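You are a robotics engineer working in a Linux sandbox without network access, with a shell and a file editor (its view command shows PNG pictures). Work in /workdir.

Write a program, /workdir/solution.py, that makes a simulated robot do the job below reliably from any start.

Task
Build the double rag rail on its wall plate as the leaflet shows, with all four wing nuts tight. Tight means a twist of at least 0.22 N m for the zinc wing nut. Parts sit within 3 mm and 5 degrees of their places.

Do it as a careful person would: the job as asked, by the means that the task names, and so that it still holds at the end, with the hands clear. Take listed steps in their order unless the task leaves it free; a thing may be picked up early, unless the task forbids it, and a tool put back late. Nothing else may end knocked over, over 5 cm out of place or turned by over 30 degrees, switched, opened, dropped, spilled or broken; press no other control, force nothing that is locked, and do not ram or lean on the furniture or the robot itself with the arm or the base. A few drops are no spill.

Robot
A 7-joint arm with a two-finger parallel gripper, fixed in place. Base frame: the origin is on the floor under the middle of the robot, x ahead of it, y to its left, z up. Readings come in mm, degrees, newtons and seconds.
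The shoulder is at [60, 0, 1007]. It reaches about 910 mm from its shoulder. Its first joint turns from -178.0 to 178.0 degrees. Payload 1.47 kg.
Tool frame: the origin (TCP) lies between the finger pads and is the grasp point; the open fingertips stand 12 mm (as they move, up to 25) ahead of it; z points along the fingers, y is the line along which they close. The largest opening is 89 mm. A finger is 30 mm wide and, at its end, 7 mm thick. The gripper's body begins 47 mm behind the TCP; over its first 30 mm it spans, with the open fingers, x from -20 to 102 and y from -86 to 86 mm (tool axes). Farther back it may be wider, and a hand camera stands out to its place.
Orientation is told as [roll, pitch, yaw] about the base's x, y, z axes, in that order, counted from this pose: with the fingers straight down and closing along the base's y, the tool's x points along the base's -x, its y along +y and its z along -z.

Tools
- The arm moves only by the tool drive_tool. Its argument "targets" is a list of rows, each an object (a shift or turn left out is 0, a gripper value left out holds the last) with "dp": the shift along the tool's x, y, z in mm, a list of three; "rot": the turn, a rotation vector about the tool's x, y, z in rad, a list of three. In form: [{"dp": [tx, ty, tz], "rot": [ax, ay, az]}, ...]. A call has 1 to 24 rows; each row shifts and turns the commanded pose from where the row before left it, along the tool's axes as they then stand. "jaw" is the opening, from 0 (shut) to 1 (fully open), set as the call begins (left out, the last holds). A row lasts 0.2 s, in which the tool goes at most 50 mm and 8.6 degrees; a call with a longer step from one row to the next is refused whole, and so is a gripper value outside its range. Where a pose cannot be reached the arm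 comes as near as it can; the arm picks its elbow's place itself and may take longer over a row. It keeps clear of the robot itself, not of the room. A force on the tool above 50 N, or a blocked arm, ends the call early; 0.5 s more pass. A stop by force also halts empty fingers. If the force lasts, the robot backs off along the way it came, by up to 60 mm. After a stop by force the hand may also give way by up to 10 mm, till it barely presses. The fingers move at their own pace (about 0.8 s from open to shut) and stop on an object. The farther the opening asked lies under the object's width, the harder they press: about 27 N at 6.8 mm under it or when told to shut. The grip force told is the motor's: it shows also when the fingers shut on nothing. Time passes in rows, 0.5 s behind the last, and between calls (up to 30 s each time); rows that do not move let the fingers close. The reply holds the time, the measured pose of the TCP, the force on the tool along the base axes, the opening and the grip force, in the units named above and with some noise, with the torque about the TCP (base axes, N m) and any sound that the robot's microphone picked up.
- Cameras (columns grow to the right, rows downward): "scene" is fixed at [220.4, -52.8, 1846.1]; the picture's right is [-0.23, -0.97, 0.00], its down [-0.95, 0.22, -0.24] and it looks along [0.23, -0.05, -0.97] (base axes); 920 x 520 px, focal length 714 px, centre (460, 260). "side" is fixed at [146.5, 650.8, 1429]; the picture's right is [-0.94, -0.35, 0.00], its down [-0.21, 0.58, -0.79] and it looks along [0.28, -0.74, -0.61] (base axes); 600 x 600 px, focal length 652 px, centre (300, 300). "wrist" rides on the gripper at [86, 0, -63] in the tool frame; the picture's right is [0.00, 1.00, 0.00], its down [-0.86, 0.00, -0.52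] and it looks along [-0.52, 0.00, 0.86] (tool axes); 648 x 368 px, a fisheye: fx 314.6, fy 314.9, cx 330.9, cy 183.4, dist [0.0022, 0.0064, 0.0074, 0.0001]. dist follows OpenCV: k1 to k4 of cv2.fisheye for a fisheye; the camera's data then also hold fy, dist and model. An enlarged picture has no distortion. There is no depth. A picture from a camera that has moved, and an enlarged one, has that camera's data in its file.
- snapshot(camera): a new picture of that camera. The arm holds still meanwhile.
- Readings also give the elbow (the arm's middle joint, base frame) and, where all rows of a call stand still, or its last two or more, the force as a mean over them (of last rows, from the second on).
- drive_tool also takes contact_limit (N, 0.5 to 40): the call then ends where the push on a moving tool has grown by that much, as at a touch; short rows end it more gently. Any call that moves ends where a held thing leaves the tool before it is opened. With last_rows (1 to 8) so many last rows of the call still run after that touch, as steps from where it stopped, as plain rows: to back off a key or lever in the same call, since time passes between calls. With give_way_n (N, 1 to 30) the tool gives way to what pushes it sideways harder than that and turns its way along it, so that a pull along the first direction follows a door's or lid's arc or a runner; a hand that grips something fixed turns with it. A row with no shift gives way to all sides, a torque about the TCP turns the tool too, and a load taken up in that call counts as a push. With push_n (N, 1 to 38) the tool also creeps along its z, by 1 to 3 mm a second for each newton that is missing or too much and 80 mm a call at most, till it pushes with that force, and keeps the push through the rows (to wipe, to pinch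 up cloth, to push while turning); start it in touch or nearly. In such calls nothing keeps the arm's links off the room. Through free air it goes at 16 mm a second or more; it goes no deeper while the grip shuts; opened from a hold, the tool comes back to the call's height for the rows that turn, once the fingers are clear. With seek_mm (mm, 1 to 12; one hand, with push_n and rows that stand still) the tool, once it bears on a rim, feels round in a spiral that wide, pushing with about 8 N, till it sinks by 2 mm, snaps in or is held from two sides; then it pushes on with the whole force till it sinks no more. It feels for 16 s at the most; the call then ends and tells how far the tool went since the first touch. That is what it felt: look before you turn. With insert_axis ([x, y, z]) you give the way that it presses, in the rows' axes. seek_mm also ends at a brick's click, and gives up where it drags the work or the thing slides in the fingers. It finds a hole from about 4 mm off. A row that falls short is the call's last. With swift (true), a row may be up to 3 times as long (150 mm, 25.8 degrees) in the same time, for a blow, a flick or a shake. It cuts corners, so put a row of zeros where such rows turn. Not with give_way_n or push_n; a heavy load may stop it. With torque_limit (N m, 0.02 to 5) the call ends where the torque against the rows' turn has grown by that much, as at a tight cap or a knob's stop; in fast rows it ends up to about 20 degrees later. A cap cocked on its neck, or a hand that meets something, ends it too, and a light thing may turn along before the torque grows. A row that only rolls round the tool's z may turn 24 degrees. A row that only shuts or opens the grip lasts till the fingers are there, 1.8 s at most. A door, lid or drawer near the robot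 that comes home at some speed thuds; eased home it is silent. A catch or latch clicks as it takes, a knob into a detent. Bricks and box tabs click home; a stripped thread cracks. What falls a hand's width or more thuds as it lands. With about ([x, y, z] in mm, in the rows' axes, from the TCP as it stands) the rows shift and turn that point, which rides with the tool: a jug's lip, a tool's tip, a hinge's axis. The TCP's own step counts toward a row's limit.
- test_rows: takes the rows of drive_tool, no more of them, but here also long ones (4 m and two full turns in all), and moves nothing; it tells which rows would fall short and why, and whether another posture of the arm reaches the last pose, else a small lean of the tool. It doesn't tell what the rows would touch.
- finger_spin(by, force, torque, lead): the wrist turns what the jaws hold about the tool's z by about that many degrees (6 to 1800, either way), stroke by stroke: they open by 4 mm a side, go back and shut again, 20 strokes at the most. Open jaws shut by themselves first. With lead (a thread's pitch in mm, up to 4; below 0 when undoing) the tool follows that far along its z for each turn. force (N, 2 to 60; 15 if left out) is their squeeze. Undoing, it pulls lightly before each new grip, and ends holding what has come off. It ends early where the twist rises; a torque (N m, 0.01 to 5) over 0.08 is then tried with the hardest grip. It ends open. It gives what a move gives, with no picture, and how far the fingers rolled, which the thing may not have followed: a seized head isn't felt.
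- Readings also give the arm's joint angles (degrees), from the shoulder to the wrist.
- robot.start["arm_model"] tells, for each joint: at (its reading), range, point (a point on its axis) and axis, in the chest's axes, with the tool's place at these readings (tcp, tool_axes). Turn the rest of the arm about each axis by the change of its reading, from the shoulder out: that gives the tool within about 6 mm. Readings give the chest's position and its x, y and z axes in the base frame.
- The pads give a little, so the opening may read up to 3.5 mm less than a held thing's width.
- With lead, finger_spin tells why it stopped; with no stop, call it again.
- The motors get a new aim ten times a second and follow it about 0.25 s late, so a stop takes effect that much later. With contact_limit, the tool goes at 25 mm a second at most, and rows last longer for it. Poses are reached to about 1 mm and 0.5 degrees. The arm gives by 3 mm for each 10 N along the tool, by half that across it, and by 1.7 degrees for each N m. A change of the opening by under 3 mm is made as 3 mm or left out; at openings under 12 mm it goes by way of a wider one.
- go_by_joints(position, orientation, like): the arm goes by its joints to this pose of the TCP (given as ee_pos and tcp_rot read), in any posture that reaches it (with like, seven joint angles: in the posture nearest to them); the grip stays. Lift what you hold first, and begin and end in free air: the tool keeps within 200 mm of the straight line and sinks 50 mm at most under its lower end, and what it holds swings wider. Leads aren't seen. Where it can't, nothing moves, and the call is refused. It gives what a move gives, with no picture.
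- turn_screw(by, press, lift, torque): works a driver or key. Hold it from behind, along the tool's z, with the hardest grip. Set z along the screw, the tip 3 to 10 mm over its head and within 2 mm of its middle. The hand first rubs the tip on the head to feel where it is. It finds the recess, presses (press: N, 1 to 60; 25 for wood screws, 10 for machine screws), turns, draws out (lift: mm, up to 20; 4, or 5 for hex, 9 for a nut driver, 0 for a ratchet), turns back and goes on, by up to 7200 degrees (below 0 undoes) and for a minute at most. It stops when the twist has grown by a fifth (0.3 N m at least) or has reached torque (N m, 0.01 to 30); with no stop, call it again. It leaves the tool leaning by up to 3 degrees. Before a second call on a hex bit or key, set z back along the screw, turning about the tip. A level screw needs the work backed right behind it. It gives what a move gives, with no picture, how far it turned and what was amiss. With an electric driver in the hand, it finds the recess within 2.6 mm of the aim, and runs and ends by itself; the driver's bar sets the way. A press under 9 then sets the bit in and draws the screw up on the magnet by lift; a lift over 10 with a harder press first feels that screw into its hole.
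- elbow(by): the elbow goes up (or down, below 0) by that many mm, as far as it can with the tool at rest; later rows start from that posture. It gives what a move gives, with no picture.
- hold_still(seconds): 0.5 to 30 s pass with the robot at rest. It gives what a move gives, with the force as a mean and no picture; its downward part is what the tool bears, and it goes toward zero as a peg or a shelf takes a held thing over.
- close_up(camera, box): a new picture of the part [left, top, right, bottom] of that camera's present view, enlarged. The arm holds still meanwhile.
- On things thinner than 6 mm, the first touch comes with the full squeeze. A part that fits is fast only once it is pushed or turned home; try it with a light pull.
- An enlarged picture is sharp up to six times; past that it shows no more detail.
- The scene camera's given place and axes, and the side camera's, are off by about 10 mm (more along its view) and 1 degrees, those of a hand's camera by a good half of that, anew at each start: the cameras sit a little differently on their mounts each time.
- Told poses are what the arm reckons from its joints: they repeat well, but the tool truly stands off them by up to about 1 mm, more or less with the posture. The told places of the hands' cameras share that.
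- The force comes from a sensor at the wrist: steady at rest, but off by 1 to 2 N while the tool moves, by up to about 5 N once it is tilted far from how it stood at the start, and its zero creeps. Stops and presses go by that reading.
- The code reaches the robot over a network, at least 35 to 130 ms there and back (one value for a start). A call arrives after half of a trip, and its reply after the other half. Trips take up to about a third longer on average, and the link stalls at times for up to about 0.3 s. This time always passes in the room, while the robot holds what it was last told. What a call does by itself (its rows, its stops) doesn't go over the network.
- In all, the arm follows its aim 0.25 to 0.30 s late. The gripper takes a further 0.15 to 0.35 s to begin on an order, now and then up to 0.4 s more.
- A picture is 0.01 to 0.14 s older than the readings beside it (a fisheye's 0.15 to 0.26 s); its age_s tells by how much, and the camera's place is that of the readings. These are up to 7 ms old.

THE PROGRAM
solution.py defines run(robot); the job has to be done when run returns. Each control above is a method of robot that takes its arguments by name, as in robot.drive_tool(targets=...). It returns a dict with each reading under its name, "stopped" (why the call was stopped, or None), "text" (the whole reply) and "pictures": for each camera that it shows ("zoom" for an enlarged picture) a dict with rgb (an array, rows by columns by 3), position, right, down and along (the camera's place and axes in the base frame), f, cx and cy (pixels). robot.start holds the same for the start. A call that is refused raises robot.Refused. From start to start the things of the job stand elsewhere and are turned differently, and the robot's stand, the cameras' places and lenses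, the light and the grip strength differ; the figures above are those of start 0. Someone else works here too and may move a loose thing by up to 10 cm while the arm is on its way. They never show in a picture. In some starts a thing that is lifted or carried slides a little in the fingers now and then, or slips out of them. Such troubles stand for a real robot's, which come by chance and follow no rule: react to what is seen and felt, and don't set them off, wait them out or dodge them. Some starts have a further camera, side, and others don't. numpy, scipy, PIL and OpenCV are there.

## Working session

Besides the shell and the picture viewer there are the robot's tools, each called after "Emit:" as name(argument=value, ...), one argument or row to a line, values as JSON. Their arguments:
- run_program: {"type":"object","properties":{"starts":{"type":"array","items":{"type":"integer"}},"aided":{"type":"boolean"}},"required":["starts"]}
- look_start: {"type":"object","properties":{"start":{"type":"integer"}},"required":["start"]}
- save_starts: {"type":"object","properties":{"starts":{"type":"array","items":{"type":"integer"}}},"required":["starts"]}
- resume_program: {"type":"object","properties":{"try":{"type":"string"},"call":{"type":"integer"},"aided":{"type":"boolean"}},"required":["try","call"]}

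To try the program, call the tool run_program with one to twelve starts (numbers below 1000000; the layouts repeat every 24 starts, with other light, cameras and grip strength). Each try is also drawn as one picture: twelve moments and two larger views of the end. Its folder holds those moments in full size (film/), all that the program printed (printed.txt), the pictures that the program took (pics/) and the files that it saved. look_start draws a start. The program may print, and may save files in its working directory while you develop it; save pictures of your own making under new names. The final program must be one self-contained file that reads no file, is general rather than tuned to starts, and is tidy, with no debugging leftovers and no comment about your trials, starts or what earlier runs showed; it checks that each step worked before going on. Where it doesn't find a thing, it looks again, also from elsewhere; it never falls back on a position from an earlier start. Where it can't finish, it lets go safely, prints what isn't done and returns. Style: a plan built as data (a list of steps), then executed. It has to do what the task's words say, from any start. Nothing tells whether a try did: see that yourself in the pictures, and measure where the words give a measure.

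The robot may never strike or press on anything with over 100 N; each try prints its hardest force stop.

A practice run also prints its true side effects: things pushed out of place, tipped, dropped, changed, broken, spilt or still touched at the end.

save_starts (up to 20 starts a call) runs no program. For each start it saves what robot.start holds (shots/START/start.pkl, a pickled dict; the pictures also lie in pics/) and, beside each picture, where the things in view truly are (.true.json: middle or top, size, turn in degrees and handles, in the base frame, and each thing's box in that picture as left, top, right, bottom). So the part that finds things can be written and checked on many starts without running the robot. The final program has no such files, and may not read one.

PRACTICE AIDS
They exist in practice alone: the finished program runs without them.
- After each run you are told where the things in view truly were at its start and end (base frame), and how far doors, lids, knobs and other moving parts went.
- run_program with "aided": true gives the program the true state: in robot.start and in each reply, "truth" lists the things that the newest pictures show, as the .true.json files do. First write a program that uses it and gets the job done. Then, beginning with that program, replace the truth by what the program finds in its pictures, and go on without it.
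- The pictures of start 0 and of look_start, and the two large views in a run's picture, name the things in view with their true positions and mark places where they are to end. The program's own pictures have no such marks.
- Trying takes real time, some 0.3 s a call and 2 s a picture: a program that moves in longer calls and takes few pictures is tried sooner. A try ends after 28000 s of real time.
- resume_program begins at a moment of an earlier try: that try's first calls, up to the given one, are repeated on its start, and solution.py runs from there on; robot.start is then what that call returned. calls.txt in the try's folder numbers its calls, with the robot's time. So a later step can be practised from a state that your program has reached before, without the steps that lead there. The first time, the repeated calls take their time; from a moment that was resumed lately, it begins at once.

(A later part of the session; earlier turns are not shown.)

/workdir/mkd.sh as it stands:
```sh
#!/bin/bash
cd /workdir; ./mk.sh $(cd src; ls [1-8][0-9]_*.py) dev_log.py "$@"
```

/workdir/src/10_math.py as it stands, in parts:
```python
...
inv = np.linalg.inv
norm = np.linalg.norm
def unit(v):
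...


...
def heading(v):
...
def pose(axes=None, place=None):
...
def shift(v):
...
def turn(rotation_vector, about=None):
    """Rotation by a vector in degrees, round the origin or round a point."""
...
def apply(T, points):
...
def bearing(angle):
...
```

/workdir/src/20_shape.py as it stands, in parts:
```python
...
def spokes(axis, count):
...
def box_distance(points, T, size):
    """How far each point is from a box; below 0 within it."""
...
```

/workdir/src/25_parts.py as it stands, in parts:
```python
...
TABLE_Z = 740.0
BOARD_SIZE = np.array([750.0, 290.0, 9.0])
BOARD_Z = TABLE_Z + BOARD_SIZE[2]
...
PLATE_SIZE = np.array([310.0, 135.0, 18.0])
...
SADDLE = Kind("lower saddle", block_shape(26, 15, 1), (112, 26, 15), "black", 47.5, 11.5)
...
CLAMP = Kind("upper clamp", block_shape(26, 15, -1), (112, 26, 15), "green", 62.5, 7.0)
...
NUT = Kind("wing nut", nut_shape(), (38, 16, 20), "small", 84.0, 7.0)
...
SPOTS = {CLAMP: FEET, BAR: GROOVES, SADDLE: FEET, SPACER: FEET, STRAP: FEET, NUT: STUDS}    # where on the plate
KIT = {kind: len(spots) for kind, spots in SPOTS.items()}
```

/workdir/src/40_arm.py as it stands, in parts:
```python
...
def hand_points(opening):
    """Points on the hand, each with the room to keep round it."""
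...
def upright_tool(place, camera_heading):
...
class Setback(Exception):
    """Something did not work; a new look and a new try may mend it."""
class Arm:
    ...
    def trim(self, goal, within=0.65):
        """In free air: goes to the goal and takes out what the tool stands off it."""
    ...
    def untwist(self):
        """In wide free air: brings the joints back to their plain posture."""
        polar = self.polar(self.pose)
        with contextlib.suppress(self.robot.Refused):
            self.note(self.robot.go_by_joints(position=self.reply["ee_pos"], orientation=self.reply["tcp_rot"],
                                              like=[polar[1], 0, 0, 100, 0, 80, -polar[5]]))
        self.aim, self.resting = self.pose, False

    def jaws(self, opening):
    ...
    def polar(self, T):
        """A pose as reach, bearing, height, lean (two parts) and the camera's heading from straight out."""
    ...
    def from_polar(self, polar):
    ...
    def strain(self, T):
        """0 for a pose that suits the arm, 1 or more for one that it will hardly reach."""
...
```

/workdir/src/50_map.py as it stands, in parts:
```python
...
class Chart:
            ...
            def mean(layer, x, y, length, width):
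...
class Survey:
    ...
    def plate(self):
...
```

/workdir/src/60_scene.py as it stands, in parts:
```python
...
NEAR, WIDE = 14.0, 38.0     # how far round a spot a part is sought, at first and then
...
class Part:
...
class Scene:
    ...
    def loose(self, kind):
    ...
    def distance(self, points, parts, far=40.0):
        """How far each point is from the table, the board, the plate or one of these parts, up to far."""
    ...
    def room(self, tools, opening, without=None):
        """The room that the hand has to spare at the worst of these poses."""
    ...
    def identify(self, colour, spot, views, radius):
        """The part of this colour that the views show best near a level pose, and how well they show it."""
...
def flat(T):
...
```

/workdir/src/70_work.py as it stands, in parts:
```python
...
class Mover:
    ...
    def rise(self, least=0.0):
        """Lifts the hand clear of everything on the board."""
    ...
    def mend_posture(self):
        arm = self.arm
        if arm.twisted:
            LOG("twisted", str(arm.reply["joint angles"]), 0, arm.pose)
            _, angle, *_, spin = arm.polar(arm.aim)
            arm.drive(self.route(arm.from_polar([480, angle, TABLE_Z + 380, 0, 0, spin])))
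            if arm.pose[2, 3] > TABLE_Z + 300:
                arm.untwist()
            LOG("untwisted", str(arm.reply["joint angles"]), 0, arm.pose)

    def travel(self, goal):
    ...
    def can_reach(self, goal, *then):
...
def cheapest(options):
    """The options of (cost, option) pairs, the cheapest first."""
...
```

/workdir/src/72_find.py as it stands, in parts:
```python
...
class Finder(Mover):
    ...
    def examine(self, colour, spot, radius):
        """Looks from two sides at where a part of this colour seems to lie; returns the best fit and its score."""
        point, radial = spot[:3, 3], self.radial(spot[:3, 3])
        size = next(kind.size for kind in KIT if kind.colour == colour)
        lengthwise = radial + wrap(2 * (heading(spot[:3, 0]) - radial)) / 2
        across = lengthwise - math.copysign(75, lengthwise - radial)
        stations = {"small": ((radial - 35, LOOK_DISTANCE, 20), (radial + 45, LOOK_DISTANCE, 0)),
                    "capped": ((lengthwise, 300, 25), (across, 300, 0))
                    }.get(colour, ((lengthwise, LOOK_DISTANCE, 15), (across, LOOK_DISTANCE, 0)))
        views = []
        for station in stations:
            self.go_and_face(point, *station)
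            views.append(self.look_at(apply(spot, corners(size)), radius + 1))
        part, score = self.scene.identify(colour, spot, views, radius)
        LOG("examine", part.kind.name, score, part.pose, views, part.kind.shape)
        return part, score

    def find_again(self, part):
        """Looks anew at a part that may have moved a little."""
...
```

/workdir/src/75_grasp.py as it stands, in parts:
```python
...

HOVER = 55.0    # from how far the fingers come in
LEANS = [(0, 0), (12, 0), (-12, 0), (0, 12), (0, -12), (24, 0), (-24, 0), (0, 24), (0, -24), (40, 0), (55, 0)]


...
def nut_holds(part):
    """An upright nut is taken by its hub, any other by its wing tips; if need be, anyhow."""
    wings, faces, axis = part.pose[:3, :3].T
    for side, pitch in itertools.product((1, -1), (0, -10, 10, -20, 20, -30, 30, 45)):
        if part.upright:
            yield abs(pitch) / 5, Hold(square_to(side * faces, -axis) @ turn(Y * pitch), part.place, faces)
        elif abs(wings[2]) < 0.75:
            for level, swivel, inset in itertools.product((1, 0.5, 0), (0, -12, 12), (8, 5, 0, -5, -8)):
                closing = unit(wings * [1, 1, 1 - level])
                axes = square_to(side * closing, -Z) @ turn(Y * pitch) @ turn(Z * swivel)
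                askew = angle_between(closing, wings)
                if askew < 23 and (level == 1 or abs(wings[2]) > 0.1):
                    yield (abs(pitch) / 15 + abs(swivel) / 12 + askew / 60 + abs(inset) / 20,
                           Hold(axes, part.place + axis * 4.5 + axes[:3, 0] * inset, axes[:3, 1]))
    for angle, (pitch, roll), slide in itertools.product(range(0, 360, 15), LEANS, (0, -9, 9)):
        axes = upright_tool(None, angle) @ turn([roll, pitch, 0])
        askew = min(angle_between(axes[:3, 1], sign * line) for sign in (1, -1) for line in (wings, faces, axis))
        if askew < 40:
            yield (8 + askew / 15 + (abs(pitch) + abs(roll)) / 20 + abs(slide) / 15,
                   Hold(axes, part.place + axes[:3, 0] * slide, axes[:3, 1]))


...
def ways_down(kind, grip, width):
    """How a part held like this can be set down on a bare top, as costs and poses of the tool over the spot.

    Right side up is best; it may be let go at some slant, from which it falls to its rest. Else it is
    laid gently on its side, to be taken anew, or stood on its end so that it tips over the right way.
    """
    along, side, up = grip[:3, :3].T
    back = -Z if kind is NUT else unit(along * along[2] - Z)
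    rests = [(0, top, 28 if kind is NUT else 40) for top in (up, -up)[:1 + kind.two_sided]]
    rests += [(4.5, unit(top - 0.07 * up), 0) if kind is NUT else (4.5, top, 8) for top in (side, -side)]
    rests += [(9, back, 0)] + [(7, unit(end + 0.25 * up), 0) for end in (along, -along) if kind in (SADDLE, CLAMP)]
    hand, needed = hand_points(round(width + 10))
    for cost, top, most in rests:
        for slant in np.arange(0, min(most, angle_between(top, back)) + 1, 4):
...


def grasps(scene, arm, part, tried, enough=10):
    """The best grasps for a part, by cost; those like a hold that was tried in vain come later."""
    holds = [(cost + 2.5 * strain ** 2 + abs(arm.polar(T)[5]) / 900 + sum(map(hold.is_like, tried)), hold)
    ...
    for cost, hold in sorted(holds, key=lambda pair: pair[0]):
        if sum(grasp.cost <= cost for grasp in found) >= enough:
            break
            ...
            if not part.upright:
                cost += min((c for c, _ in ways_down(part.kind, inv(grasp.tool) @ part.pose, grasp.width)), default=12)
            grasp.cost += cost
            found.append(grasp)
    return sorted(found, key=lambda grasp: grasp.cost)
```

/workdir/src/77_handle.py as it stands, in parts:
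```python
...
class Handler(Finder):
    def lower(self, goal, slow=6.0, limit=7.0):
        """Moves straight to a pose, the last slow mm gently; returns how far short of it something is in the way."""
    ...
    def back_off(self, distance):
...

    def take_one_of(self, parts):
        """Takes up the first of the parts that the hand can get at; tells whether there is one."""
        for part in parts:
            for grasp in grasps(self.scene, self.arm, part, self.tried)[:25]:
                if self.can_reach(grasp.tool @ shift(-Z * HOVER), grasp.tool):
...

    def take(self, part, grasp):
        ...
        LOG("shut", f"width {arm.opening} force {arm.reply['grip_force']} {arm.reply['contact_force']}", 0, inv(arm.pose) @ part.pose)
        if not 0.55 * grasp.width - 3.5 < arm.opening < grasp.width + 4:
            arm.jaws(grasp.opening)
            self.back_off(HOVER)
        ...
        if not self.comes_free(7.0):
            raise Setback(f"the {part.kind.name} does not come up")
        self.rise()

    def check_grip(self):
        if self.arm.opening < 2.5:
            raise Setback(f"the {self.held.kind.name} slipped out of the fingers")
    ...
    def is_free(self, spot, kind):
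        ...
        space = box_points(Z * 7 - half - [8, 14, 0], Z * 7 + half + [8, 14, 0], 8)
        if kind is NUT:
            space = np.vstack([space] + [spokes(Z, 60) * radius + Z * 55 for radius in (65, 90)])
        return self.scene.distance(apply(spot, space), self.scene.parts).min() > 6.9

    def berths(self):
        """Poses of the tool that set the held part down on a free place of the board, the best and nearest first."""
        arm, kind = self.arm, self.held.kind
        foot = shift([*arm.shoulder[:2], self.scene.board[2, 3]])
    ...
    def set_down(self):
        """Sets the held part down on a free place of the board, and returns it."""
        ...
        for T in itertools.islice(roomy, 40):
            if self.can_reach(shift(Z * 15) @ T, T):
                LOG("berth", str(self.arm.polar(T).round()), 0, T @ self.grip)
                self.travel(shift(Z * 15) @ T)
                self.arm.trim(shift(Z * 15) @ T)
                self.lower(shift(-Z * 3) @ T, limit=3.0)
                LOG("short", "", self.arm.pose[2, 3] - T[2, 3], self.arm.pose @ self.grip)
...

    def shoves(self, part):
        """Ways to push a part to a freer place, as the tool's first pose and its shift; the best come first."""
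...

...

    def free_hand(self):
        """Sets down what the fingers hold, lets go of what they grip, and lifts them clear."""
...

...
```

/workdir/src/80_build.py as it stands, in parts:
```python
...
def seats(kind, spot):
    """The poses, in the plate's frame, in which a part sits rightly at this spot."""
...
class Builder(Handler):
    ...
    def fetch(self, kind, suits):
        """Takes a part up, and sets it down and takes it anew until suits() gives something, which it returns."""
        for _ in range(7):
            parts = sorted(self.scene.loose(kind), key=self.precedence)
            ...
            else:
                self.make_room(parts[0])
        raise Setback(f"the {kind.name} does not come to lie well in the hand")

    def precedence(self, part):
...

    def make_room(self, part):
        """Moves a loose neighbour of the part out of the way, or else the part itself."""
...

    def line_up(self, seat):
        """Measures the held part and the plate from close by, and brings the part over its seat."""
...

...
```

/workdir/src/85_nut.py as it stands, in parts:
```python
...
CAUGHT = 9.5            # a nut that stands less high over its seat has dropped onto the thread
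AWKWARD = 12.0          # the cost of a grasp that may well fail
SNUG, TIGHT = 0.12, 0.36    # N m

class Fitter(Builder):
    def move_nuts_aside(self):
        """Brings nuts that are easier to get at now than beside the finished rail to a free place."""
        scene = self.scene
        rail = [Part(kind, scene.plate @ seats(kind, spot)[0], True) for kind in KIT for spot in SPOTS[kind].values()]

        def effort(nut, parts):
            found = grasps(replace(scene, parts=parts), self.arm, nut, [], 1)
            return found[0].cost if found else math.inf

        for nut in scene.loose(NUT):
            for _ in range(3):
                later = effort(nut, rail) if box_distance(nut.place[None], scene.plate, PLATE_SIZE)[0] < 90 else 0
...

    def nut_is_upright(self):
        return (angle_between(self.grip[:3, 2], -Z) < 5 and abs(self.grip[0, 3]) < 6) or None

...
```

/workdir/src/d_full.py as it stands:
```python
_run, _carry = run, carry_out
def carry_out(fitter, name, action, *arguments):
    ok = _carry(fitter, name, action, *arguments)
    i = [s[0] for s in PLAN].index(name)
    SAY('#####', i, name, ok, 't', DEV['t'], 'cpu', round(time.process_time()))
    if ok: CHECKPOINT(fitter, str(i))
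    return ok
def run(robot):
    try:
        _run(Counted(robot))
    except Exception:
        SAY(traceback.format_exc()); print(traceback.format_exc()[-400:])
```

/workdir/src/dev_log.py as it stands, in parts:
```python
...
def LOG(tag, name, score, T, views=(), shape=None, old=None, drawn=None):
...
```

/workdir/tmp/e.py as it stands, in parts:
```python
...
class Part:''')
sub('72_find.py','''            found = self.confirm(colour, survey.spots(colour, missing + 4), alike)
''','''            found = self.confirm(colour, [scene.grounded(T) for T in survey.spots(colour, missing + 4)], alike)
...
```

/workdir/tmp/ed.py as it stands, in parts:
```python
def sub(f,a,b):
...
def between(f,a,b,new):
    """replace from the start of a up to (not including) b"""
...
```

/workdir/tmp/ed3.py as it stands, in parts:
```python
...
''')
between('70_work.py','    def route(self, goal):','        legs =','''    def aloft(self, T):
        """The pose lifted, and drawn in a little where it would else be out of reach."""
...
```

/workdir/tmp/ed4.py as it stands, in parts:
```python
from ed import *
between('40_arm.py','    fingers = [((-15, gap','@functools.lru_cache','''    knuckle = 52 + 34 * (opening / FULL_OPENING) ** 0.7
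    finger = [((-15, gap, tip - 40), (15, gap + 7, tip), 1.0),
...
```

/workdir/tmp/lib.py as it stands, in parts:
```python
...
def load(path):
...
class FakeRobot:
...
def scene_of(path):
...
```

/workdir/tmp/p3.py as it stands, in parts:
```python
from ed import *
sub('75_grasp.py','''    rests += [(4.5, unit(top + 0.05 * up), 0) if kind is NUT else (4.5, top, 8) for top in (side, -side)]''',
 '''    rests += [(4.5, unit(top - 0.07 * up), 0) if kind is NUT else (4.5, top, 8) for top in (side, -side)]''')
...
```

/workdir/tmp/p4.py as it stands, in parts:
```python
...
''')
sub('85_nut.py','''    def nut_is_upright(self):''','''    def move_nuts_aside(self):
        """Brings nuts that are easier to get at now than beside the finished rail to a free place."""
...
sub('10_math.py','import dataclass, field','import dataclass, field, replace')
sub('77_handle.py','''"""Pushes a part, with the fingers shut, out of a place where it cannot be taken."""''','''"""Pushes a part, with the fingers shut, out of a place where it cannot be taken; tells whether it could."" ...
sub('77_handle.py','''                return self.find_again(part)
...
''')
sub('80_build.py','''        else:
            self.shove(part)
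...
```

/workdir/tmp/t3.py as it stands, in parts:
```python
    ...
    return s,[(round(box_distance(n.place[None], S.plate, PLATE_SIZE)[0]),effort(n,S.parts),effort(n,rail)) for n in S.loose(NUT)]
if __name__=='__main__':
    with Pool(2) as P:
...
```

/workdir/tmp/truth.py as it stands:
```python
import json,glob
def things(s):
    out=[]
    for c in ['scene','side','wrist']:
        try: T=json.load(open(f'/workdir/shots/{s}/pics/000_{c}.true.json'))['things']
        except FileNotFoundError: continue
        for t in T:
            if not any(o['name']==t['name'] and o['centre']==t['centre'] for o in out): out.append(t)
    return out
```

```bash
cd /workdir; cat tmp/gs.py; for r in 029 030 031 033; do python3 tmp/gs.py $r 2>/dev/null; done | sort -k2,2 | cut -c1-150 | grep -v -i "hub" | head -120
```

```text
import re,glob,sys,numpy as np
from scipy.spatial.transform import Rotation as R
def nums(s): return [float(x) for x in re.findall(r'-?\d+\.?\d*',s)]
for d in sorted(glob.glob(f'/workdir/runs/{sys.argv[1]}*')):
    L=[l for l in open(d+'/log.txt') if re.match(r' *\d+ c',l)]
    out=[]
    for i,l in enumerate(L):
        if ' grasp ' not in l or 'wing nut' not in L[i+1]: continue
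        n=nums(l.split(' grasp ')[1]); op,w,b=n[:3]; pol=n[3:9]; g=n[10:13]; M=R.from_rotvec(n[13:16],degrees=True).as_matrix()
        res='ok'; mv=[]
        for m in L[i+1:]:
            if '!!!' in m: res=m.split(': ',1)[1][:-30].replace('the wing nut ','').replace('the arm did not get through: stopped in row','')[:22]; break
            if ' short ' in m or ' pull ' in m: break
            if ' held ' in m: k=nums(m.split('moved')[1]); mv.append(round(float(np.linalg.norm(k[:3])),1))
            if ' hover ' in m: hv=nums(m.split('wing nut')[1]); hv=(hv[0],round(float(np.hypot(*hv[7:9])),1))
        hub=abs(M[1,1])>0.95 and M[2,2]<-0.9
        if hub and res=='ok' and len(sys.argv)<3: continue
        if d.endswith('start12') and int(l.split()[0])>275: continue
        out.append(f"  {l.split()[0]:>3} {'hub' if hub else 'tips' if w>33 else 'any'} w{w:.0f} b{b} x{g[0]:.0f} lean{np.hypot(*pol[3:5]):.0f} askew{np.degrees(np.arccos(np.abs(M[1]).max())):.0f} hv{hv} {mv} {res if res=='ok' else res.upper()}")
    print(d[-7:]); print('\n'.join(out))



_start2
_start4
_start8
_start8
_start9
start10
start12
start12
start13
start14
start15
start16
start19
start20
start21
start21
start22
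start23
   21 any w20 b3.25 x-9 lean24 askew23 hv(0.5, 0.3) [] SLIPPED OUT OF THE FIN
  161 any w18 b3.25 x-9 lean0 askew7 hv(0.55, 0.4) [6.0] ok
  199 any w19 b7.0 x-9 lean12 askew17 hv(0.64, 1.0) [3.5] ok
  217 any w19 b4.75 x-9 lean0 askew1 hv(0.55, 0.4) [] SLIPPED OUT OF THE FIN
  223 any w19 b4.0 x-0 lean0 askew1 hv(0.62, 0.4) [] SLIPPED OUT OF THE FIN
  245 any w19 b7.0 x-9 lean0 askew1 hv(0.62, 0.3) [4.2] ok
  252 any w18 b4.75 x-9 lean0 askew4 hv(0.57, 0.1) [7.3] ok
  257 any w19 b5.5 x9 lean0 askew2 hv(0.51, 0.2) [] SLIPPED OUT OF THE FIN
  263 any w16 b7.0 x-9 lean0 askew15 hv(0.43, 1.0) [4.9] ok
  271 any w21 b4.75 x0 lean0 askew5 hv(0.62, 0.6) [] SLIPPED OUT OF THE FIN
  277 any w22 b3.25 x0 lean0 askew7 hv(0.5, 0.4) [9.1] ok
  288 any w19 b7.0 x9 lean0 askew1 hv(0.62, 0.4) [4.1] ok
  293 any w24 b2.5 x-0 lean12 askew15 hv(0.51, 0.3) [5.8] ok
   15 tips w36 b4.0 x9 lean0 askew20 hv(0.52, 0.2) [] THE FINGERS MISSED THE
   22 tips w37 b4.0 x-10 lean0 askew17 hv(0.53, 0.3) [0.8, 1.8, 0.2] ok
   33 tips w37 b5.5 x-9 lean0 askew0 hv(0.53, 0.3) [1.8, 0.2] ok
   41 tips w37 b5.5 x-9 lean0 askew0 hv(0.6, 0.0) [0.6, 0.4] ok
   51 tips w37 b3.25 x-10 lean0 askew18 hv(0.66, 0.4) [0.7, 0.1] ok
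   65 tips w37 b5.5 x-9 lean0 askew1 hv(0.5, 0.1) [0.9, 0.4] ok
   73 tips w37 b5.5 x-9 lean0 askew0 hv(0.59, 0.2) [1.1, 0.4] ok
   81 tips w37 b5.5 x-9 lean0 askew1 hv(0.57, 0.3) [1.6, 0.3] ok
   91 tips w37 b3.25 x-10 lean0 askew19 hv(0.62, 0.1) [0.5, 0.0] ok
  103 tips w37 b7.0 x-10 lean0 askew1 hv(0.61, 0.6) [0.7] ok
  104 tips w36 b4.0 x-9 lean0 askew20 hv(0.57, 0.4) [0.7] ok
  104 tips w37 b7.0 x-10 lean0 askew1 hv(0.64, 0.1) [0.7] ok
  104 tips w37 b7.0 x-4 lean0 askew0 hv(0.65, 0.2) [0.5] ok
  104 tips w37 b7.0 x-4 lean0 askew1 hv(0.47, 2.2) [] THE FINGERS MISSED THE
  104 tips w37 b7.0 x4 lean0 askew12 hv(0.5, 0.2) [0.7] ok
  105 tips w37 b7.0 x-10 lean0 askew2 hv(0.57, 0.1) [0.9] ok
  105 tips w37 b7.0 x4 lean0 askew1 hv(0.56, 0.0) [0.3] ok
  106 tips w37 b5.5 x-9 lean0 askew1 hv(0.48, 0.2) [0.9, 0.1] ok
  110 tips w37 b4.0 x-12 lean0 askew17 hv(0.58, 0.2) [0.6] ok
  110 tips w37 b5.5 x-9 lean0 askew0 hv(0.48, 1.3) [2.2] ok
  111 tips w37 b4.0 x-10 lean0 askew17 hv(0.6, 0.3) [0.6] ok
  111 tips w37 b7.0 x-4 lean0 askew1 hv(0.51, 0.3) [0.6] ok
  112 tips w37 b4.0 x-12 lean0 askew17 hv(0.54, 0.3) [1.1] ok
  112 tips w37 b7.0 x-4 lean0 askew1 hv(0.57, 0.4) [0.5] ok
  117 tips w37 b3.25 x-10 lean0 askew17 hv(0.63, 0.1) [0.6] ok
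  117 tips w37 b7.0 x-4 lean0 askew1 hv(0.66, 0.3) [0.5] ok
  125 tips w37 b4.0 x-10 lean0 askew18 hv(0.61, 0.4) [0.5] ok
  128 tips w37 b6.25 x-4 lean30 askew1 hv(0.03, 0.2) [] IS NOT WHERE IT W
  137 tips w37 b7.0 x-4 lean0 askew1 hv(0.15, 1.3) [] IS NOT WHERE IT W
  139 tips w37 b7.0 x-4 lean0 askew1 hv(0.61, 0.1) [] SLIPPED OUT OF THE FIN
  142 tips w37 b6.25 x-4 lean30 askew1 hv(0.74, 0.3) [0.5] ok
  145 tips w37 b7.0 x-10 lean0 askew2 hv(0.67, 0.8) [0.8] ok
  145 tips w37 b7.0 x-4 lean0 askew0 hv(0.58, 0.5) [1.4] ok
  146 tips w37 b2.5 x0 lean12 askew8 hv(0.51, 0.7) [3.5] ok
  148 tips w37 b4.0 x-12 lean0 askew17 hv(0.65, 0.4) [0.4] ok
  149 tips w37 b6.25 x1 lean10 askew1 hv(0.48, 0.4) [0.4] ok
  150 tips w37 b4.0 x-10 lean0 askew15 hv(0.59, 0.3) [2.0] ok
  151 tips w37 b4.75 x8 lean0 askew12 hv(0.46, 0.1) [1.1] ok
  151 tips w37 b5.5 x-9 lean0 askew0 hv(0.43, 0.5) [0.6] ok
  152 tips w37 b7.0 x-4 lean0 askew1 hv(0.63, 0.1) [1.4] ok
  154 tips w37 b7.0 x-4 lean0 askew0 hv(0.57, 0.5) [0.6] ok
  156 tips w37 b5.5 x-9 lean0 askew0 hv(0.48, 0.3) [0.4] ok
  158 tips w37 b4.0 x-10 lean0 askew17 hv(0.63, 0.7) [1.2] ok
  158 tips w37 b5.5 x-12 lean0 askew1 hv(0.47, 0.4) [1.2] ok
  163 tips w37 b5.5 x-12 lean0 askew1 hv(0.47, 0.5) [0.3] ok
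  163 tips w37 b7.0 x-4 lean0 askew1 hv(0.61, 0.6) [0.5] ok
  165 tips w37 b3.25 x-10 lean0 askew18 hv(0.63, 0.3) [0.8] ok
  166 tips w37 b4.0 x-10 lean0 askew17 hv(0.63, 0.5) [0.4] ok
  168 tips w37 b4.0 x-12 lean0 askew17 hv(0.62, 0.4) [0.6] ok
  170 tips w37 b5.5 x-9 lean0 askew0 hv(0.49, 0.4) [0.7] ok
  177 tips w37 b5.5 x-12 lean0 askew1 hv(0.47, 0.9) [0.4] ok
  184 tips w37 b5.5 x-9 lean0 askew0 hv(0.47, 0.3) [0.4] ok
  185 tips w37 b7.0 x-4 lean0 askew1 hv(0.62, 0.4) [0.5] ok
  187 tips w37 b5.5 x12 lean0 askew1 hv(0.52, 0.7) [0.7] ok
  191 tips w37 b5.5 x-9 lean0 askew0 hv(0.46, 0.3) [1.1] ok
  192 tips w37 b7.0 x-4 lean0 askew2 hv(0.58, 0.4) [0.5] ok
  194 tips w37 b3.25 x-12 lean0 askew18 hv(0.52, 0.9) [1.2] ok
  194 tips w37 b4.0 x-12 lean0 askew17 hv(0.66, 0.3) [0.9] ok
  200 tips w37 b5.5 x-9 lean0 askew0 hv(0.5, 0.4) [2.6] ok
  203 tips w37 b2.5 x-4 lean0 askew1 hv(0.58, 0.0) [1.1] ok
  203 tips w37 b6.25 x-4 lean30 askew1 hv(0.65, 0.1) [0.8] ok
  203 tips w37 b7.0 x-12 lean0 askew12 hv(0.59, 0.5) [3.6] ok
  206 tips w37 b4.0 x-10 lean0 askew17 hv(0.63, 0.8) [0.8] ok
  207 tips w37 b5.5 x-9 lean0 askew0 hv(0.49, 0.2) [] THE FINGERS MISSED THE
  209 tips w37 b7.0 x-1 lean0 askew12 hv(0.63, 0.3) [0.4] ok
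  211 tips w37 b7.0 x-10 lean0 askew5 hv(0.62, 0.6) [0.6] ok
  213 tips w37 b4.0 x-12 lean0 askew17 hv(0.6, 0.4) [0.4] ok
  216 tips w37 b4.0 x-12 lean0 askew17 hv(0.66, 0.5) [0.2] ok
  227 tips w37 b7.0 x-12 lean0 askew1 hv(0.65, 0.3) [0.4] ok
  231 tips w37 b2.5 x-10 lean30 askew1 hv(0.49, 0.3) [] SLIPPED OUT OF THE FIN
  232 tips w37 b2.5 x-9 lean12 askew9 hv(0.55, 0.9) [1.6] ok
  234 tips w37 b4.0 x1 lean20 askew12 hv(0.59, 0.5) [0.9] ok
  235 tips w37 b7.0 x-10 lean0 askew0 hv(0.59, 0.3) [1.0] ok
  239 tips w37 b2.5 x9 lean21 askew16 hv(0.6, 0.3) [10.9] ok
  240 tips w37 b5.5 x-9 lean0 askew0 hv(0.52, 0.3) [0.7]  7: THE HELD THING LEF
  241 tips w37 b4.0 x-12 lean0 askew17 hv(0.6, 0.1) [1.8] ok
  241 tips w37 b4.0 x1 lean20 askew12 hv(0.59, 0.4) [1.5] ok
  246 tips w37 b4.0 x-12 lean0 askew17 hv(0.59, 0.4) [1.2] ok
  247 tips w37 b4.0 x4 lean19 askew1 hv(0.57, 1.1) [2.0] ok
  248 tips w37 b5.5 x-12 lean0 askew1 hv(0.47, 0.0) [1.1] ok
  250 tips w37 b7.0 x-12 lean0 askew0 hv(0.56, 0.2) [] SLIPPED OUT OF THE FIN
  252 tips w37 b3.25 x-10 lean0 askew18 hv(0.63, 0.3) [0.8] ok
  253 tips w37 b3.25 x4 lean20 askew0 hv(0.6, 0.1) [0.4] ok
  254 tips w37 b4.0 x-12 lean0 askew17 hv(0.59, 0.5) [1.3] ok
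  255 tips w37 b3.25 x-10 lean0 askew18 hv(0.56, 0.4) [1.1] ok
  256 tips w37 b5.5 x-12 lean0 askew4 hv(0.5, 0.2) [0.4] ok
```

```bash
cd /workdir; cp -r src src_bak4; cat tmp/ed.py; cd tmp; cat > p1.py <<'E'
from ed import *
# --- grasps
sub('75_grasp.py', '''HOVER = 55.0    # from how far the fingers come in
''', '''HOVER = 55.0    # from how far the fingers come in
AWKWARD = 12.0  # the cost of a grasp that may well fail
''')
sub('75_grasp.py', '''        elif abs(wings[2]) < 0.75:
''', '''        if abs(wings[2]) < 0.75:
''')
sub('75_grasp.py', '''                    yield (abs(pitch) / 15 + abs(swivel) / 12 + askew / 60 + abs(inset) / 20,
''', '''                    yield (abs(pitch) / 15 + abs(swivel) / 12 + askew / 60 + abs(inset) / 20 + 8 * part.upright,
''')
sub('75_grasp.py', '''            yield (8 + askew / 15''', '''            yield (AWKWARD + askew / 15''')
sub('75_grasp.py', '''    rests += [(4.5, unit(top - 0.07 * up), 0) if kind is NUT else (4.5, top, 8) for top in (side, -side)]
    rests += [(9, back, 0)] + [(7, unit(end + 0.25 * up), 0) for end in (along, -along) if kind in (SADDLE, CLAMP)]
''', '''    if kind is NUT:
        rests += [(cost, apply(turn(along * way * tilt), up), 0) for way in (1, -1)
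                  for cost, tilt in ((4.5, 94), (6, 125), (6.5, 145), (7.5, 158))] + [(AWKWARD, back, 0)]
    else:
        rests += [(4.5, side, 8), (4.5, -side, 8), (9, back, 0)]
        rests += [(7, unit(end + 0.25 * up), 0) for end in (along, -along) if not kind.two_sided]
''')
sub('75_grasp.py', '''def grasps(scene, arm, part, tried, enough=10):
    """The best grasps for a part, by cost; those like a hold that was tried in vain come later."""''',
'''def grasps(scene, arm, part, tried, most, enough=10):
    """The best grasps for a part, by cost and up to most; those like a hold that was tried in vain cost more."""''')
sub('75_grasp.py', '''        if sum(grasp.cost <= cost for grasp in found) >= enough:''', '''        if cost >= most or sum(grasp.cost <= cost for grasp in found) >= enough:''')
sub('75_grasp.py', '''                cost += min((c for c, _ in ways_down(part.kind, inv(grasp.tool) @ part.pose, grasp.width)), default=12)
''', '''                ways = ways_down(part.kind, inv(grasp.tool) @ part.pose, grasp.width)
                cost += min((extra for extra, _ in ways), default=AWKWARD)
''')
sub('75_grasp.py', '''    return sorted(found, key=lambda grasp: grasp.cost)''', '''    return cheapest((grasp.cost, grasp) for grasp in found if grasp.cost < most)''')
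# --- handling
sub('77_handle.py', '''    def take_one_of(self, parts):''', '''    def take_one_of(self, parts, most=AWKWARD):''')
sub('77_handle.py', '''grasps(self.scene, self.arm, part, self.tried)[:25]''', '''grasps(self.scene, self.arm, part, self.tried, most)[:25]''')
sub('77_handle.py', '''        if not 0.55 * grasp.width - 3.5 < arm.opening < grasp.width + 4:
''', '''        true_grip = arm.opening > 0.55 * grasp.width - 3.5
        if arm.opening > grasp.width + 4 or not (true_grip or part.kind is NUT and arm.opening > 2.5):
''')
sub('77_handle.py', '''            raise Setback(f"the {part.kind.name} does not come up")
        self.rise()
''', '''            raise Setback(f"the {part.kind.name} does not come up")
        self.rise()
        if not true_grip:
            raise Setback(f"the {part.kind.name} turned in the fingers")
''')
sub('77_handle.py', '''            if self.can_reach(shift(Z * 15) @ T, T):
                LOG("berth", str(self.arm.polar(T).round()), 0, T @ self.grip)
                self.travel(shift(Z * 15) @ T)
                self.arm.trim(shift(Z * 15) @ T)
''', '''            above = shift(Z * 28) @ T
            if self.can_reach(above, T):
                LOG("berth", str(self.arm.polar(T).round()), 0, T @ self.grip)
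                self.travel(above)
                self.arm.trim(above)
''')
between('77_handle.py', '    def shoves(self, part):', '    def free_hand(self):', '''    def ways_out(self, part):
        """Shifts along which a part can slide over what it lies on; those to the freest places come first."""
        scene, others = self.scene, self.scene.others(part)
        skin = apply(part.pose, part.kind.skin[::7])
        slab = skin * [1, 1, 0] + Z * (skin[:, 2].min() + 7)
        funnel = np.vstack([slab[::9] + out * radius + Z * height for out in spokes(Z, 12)
                            for radius, height in ((12, 0), (24, 0), (45, 30), (70, 55), (95, 70))])
        options = []
        for angle, length in itertools.product(range(0, 360, 15), (25, 50, 90, 140, 200)):
            way = bearing(heading(scene.plate[:3, 0]) + angle) * length
            track = np.vstack([slab + way * share for share in np.linspace(0, 1, length // 5)[1:]])
            x, y, _ = apply(inv(scene.board), part.place + way)
            if scene.distance(track, others).min() > -1 and y > 15 - BOARD_SIZE[1] / 2 and abs(x) < 470:
                options.append((np.mean(scene.distance(funnel + way, others) < 6) + length / 4000, way))
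        return cheapest(options)

    def pushers(self, part, way):
        """Poses of the tool from which the shut fingers have room to push a part along that way."""
        skin, ahead = apply(part.pose, part.kind.skin), unit(way)
        floor, top = skin[:, 2].min(), skin[:, 2].max()
        levels = [level for level in (floor + 2.5, BOARD_Z + 2) if floor + 2 < level < top - 1]
        for (pitch, roll), yaw, level, aside in itertools.product(LEANS, range(0, 360, 90), levels, (0, -5, 5)):
            axes = upright_tool(None, heading(way) + yaw) @ turn([roll, pitch, 0])
            points = apply(axes, hand_points(0)[0])
            tips = points[points[:, 2] < points[:, 2].min() + 12]
            back = (tips @ ahead).max() - ((skin - part.place) @ ahead).min() + 3
            place = (part.place - tips.mean(0) + ahead * (tips.mean(0) @ ahead - back)) * [1, 1, 0]
            tool = shift(place + np.cross(Z, ahead) * aside + Z * (level - tips[:, 2].min())) @ axes
            path = [shift(way * share) @ tool for share in np.linspace(0, 1, 2 + int(norm(way) / 12))]
            exits = [T @ shift(-Z * up) for T in (tool, path[-1]) for up in (10, 25, HOVER)]
            if self.arm.strain(tool) < 1 and all(self.scene.room([T], 0, part) >= 0 for T in path + exits):
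                yield tool

    def shove(self, part, most):
        """Pushes a part to where it can be taken at no more than that cost; tells whether there is a way."""
        rest = replace(self.scene, parts=self.scene.others(part))
        for way in self.ways_out(part):
            tools = list(itertools.islice(self.pushers(part, way), 3))
            there = Part(part.kind, shift(way) @ part.pose)
            if not tools or most < math.inf and not grasps(rest, self.arm, there, [], most, 1):
                continue
            for tool in tools:
                if self.can_reach(tool @ shift(-Z * HOVER), tool, shift(way) @ tool):
                    LOG("shove", str(way), 0, tool)
                    self.rise()
                    self.arm.jaws(0)
                    self.travel(tool @ shift(-Z * HOVER))
                    self.arm.trim(self.arm.aim)
                    if self.lower(tool, limit=4.0) < 2:
                        short = self.lower(shift(way) @ tool, limit=5.0)
                        part.pose = shift(way - unit(way) * (3 + short)) @ part.pose
                    self.back_off(HOVER)
                    return True
        return False

    def make_room(self, part):
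        """Brings a part, or else a loose neighbour, to a freer place by the surest means; tells whether it could."""
        skin = apply(part.pose, part.kind.skin)
        gaps = [(box_distance(skin, other.pose, other.kind.size).min(), other)
                for other in self.scene.others(part) if not other.built]
        for most in (AWKWARD, math.inf):
            if self.take_one_of([part] + cheapest(pair for pair in gaps if pair[0] < 30), most):
                self.find_again(self.set_down())
                return True
            if self.shove(part, most):
                self.find_again(part)
                return True
        return False

''')
between('80_build.py', '    def make_room(self, part):', '    def line_up(self, seat):', '')
sub('80_build.py', '''            else:
                self.make_room(parts[0])
''', '''            elif not any(self.make_room(part) for part in parts):
                raise Setback(f"there is no way to take the {kind.name}")
''')
sub('80_build.py', 'for _ in range(7):', 'for _ in range(8):')
sub('85_nut.py', 'AWKWARD = 12.0          # the cost of a grasp that may well fail\n', '')
between('85_nut.py', '    def move_nuts_aside(self):', '    def nut_is_upright(self):', '''    def move_nuts_aside(self):
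        """Brings nuts that would be hard to get at beside the finished rail to a free place."""
        scene = self.scene
        rail = [Part(kind, scene.plate @ seats(kind, spot)[0], True) for kind in KIT for spot in SPOTS[kind].values()]
        for _ in range(8):
            shut_in = (nut for nut in scene.loose(NUT) if box_distance(nut.place[None], scene.plate, PLATE_SIZE) < 90
                       and not grasps(replace(scene, parts=rail), self.arm, nut, [], AWKWARD, 1))
            if not any(self.make_room(nut) for nut in shut_in):
                return

''')
# --- finding
sub('72_find.py', '''        part, score = self.scene.identify(colour, spot, views, radius)
''', '''        part, score = self.scene.identify(colour, spot, views, radius)
        if score > 0.2 and norm((part.place - point)[:2]) > radius / 2:     # it may lie farther off still
            again = self.scene.identify(colour, flat(part.pose), views, NEAR)
            part, score = max((part, score), again, key=lambda found: found[1])
''')
sub('70_work.py', 'arm.from_polar([480, angle, TABLE_Z + 380, 0, 0, spin])', 'arm.from_polar([575, angle, TABLE_Z + 380, 0, 0, spin])')
sub('40_arm.py', 'like=[polar[1], 0, 0, 100, 0, 80, -polar[5]]', 'like=[polar[1], 20, 0, 70, 0, 90, -polar[5]]')
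E
python3 p1.py; cat > ik.py <<'E'
exec(open('/workdir/tmp/lib.py').read())
st=pickle.load(open('/workdir/shots/8/start.pkl','rb')); m=st['arm_model']
def fk(q):
    T=np.eye(4)
    for a,p,ax,qq in zip(m['at'],m['point'],m['axis'],q): T=T@turn(np.array(ax)*(qq-a),p)
    return T@pose(np.array(m['tool_axes']).T,m['tcp'])
print(m['range'])
for reach,z in ((480,1120),(540,1120),(575,1120),(590,1100),(450,800),(300,800),(350,880)):
    def res(x):
        T=fk([0,x[0],0,x[1],0,x[2],0]); return [T[0,3]-m['point'][0][0]-reach,T[2,3]+st['chest position'][2]-z,100*T[0,2]]
    print(reach,z,least_squares(res,[10,90,80]).x)
E
python3 ik.py
```

```text
def sub(f,a,b):
    s=open('/workdir/src/'+f).read(); assert s.count(a)==1,(f,a,s.count(a)); open('/workdir/src/'+f,'w').write(s.replace(a,b))
def between(f,a,b,new):
    """replace from the start of a up to (not including) b"""
    s=open('/workdir/src/'+f).read(); i=s.index(a); j=s.index(b,i) if b else len(s); open('/workdir/src/'+f,'w').write(s[:i]+new+s[j:])
[[-175.0, 175.0], [-116.0, 118.0], [-175.0, 175.0], [-3.0, 181.0], [-175.0, 175.0], [-95.0, 178.0], [-175.0, 175.0]]
480 1120 [ 1.39 90.15 88.45]
540 1120 [14.56 73.42 92.01]
575 1120 [23.89 60.04 96.06]
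590 1100 [26.51 59.49 93.99]
450 800 [ 12.22 132.59  35.18]
300 800 [-13.03 162.9   30.13]
350 880 [-15.89 148.76  47.13]
```

```bash
cd /workdir/tmp; sed -i 's/from_polar(\[575, angle/from_polar([560, angle/' ../src/70_work.py; cat > t4.py <<'E'
exec(open('/workdir/tmp/lib.py').read())
LOG=lambda *a,**k:None
def rv(r,p): return pose(Rotation.from_rotvec(r,degrees=True).as_matrix(),p)
def setup(start,path):
    M=Fitter(FakeRobot(pickle.load(open(f'/workdir/shots/{start}/start.pkl','rb')))); M.scene,st=scene_of(path); M.eye.mount=st['mount']; return M
def rep(M,nut,tag,most=math.inf):
    t=time.time(); g=grasps(M.scene,M.arm,nut,[],most,1)
    print(tag,[(round(x.cost,1),float(x.bite),round(x.width),M.arm.polar(x.tool).round().tolist(),[round(float(c),1) for c in sorted(c for c,_ in ways_down(NUT,inv(x.tool)@nut.pose,x.width))[:2]]) for x in g[:1]],round(time.time()-t))
def sh(M,nut,tag,most):
    t=time.time(); rest=replace(M.scene,parts=M.scene.others(nut)); n=0
    for way in M.ways_out(nut):
        tools=list(itertools.islice(M.pushers(nut,way),1)); n+=1
        if tools:
            g=grasps(rest,M.arm,Part(NUT,shift(way)@nut.pose),[],most,1)
            if g: print(tag,'shove',way,M.arm.polar(tools[0]).round(),round(g[0].cost,1),n,round(time.time()-t)); return
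    print(tag,'no shove',n,round(time.time()-t))
if __name__=='__main__':
    M=setup(8,'/workdir/runs/033_start8/state_0.pkl'); S=M.scene
    nut=[n for n in S.loose(NUT) if n.place[0]>600][0]
    for T in (nut.pose,rv([-7,-117,113.7],[631.6,2.1,748.4]),rv([-38.2,100.6,133],[638.4,37.9,749.7]),rv([-74.1,-28.4,-9.8],[638.4,38.2,749.5])):
        nut.pose=T; rep(M,nut,'s8'); sh(M,nut,'  ',AWKWARD)
    M=setup(15,'/workdir/runs/033_start15/state_15.pkl'); S=M.scene
    nut=min(S.loose(NUT),key=lambda n:norm(n.place-[258,488,748]))
    for T in (rv([89.6,10.5,39.3],[258.4,488.1,748]),rv([-58.9,99,-110.6],[261.4,496.6,747.9]),rv([114.3,46.1,27],[258.8,489.6,748.4])):
        nut.pose=T; rep(M,nut,'s15'); sh(M,nut,'  ',AWKWARD)
    for yaw in (0,45,90,135):
        nut.pose=shift([330,330,749+9.3])@turn(Z*yaw)@turn(X*180); rep(M,nut,f'upside {S.distance(apply(nut.pose,NUT.skin),S.others(nut)).min():.1f}')
E
python3 t4.py
```

```text
s8 [(np.float64(17.6), 4.0, 36, [557.0, -1.0, 765.0, 0.0, -0.0, -170.0], [12.0])] 12
   shove [  6.51 -24.14   0.  ] [540.   2. 778.  12.   3. 103.] 9.6 3 13
s8 [(np.float64(21.9), 3.25, 20, [561.0, -0.0, 772.0, 23.0, -6.0, 165.0], [2.4, 12.0])] 12
   no shove 8 23
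s8 [] 10
   no shove 0 0
s8 [] 8
   no shove 0 0
s15 [(np.float64(18.3), 5.5, 19, [535.0, 67.0, 775.0, -0.0, 0.0, -37.0], [5.3, 12.0])] 8
   shove [-17.73  17.62   0.  ] [516.  65. 775.  -0.  -0.  70.] 2.7 1 2
s15 [(np.float64(17.5), 4.0, 19, [536.0, 68.0, 775.0, -0.0, 0.0, -23.0], [4.5, 12.0])] 8
   shove [-6.55 24.13  0.  ] [509.  66. 775.  -0.  -0.  40.] 2.8 1 3
s15 [(np.float64(8.9), 2.5, 37, [529.0, 68.0, 770.0, -27.0, 12.0, -114.0], [4.5, 6.0])] 2
   shove [-17.73  17.62   0.  ] [519.  65. 775.  -0.  -0.  70.] 5.4 1 2
upside -0.0 [(np.float64(9.6), 5.5, 37, [433.0, 51.0, 774.0, 0.0, -0.0, 39.0], [9.0, 9.1])] 4
upside -0.0 [(np.float64(9.7), 5.5, 37, [427.0, 52.0, 774.0, 0.0, -0.0, 83.0], [9.0, 9.1])] 4
upside -0.0 [(np.float64(9.6), 5.5, 37, [422.0, 52.0, 774.0, 0.0, -0.0, -52.0], [9.0, 9.1])] 3
upside -0.0 [(np.float64(9.6), 5.5, 37, [434.0, 51.0, 774.0, 0.0, -0.0, -6.0], [9.0, 9.1])] 2
```

```bash
cd /workdir/tmp; cat > p2.py <<'E'
from ed import *
sub('75_grasp.py', '''    if kind is NUT:
        rests += [(cost, apply(turn(along * way * tilt), up), 0) for way in (1, -1)
                  for cost, tilt in ((4.5, 94), (6, 125), (6.5, 145), (7.5, 158))] + [(AWKWARD, back, 0)]
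    else:
        rests += [(4.5, side, 8), (4.5, -side, 8), (9, back, 0)]
''', '''    rests += [(9, back, 0)]
    if kind is NUT:
        rests += [(cost, apply(turn(along * way * tilt), up), 0) for way in (1, -1)
                  for cost, tilt in ((4.5, 94), (5, 125), (5.3, 145), (6.2, 158))]
    else:
        rests += [(4.5, side, 8), (4.5, -side, 8)]
''')
E
python3 p2.py; cd ..; ./mkd.sh d_full.py; python3 -m pyflakes solution.py 2>/dev/null | head
```

```text
(no output)
```

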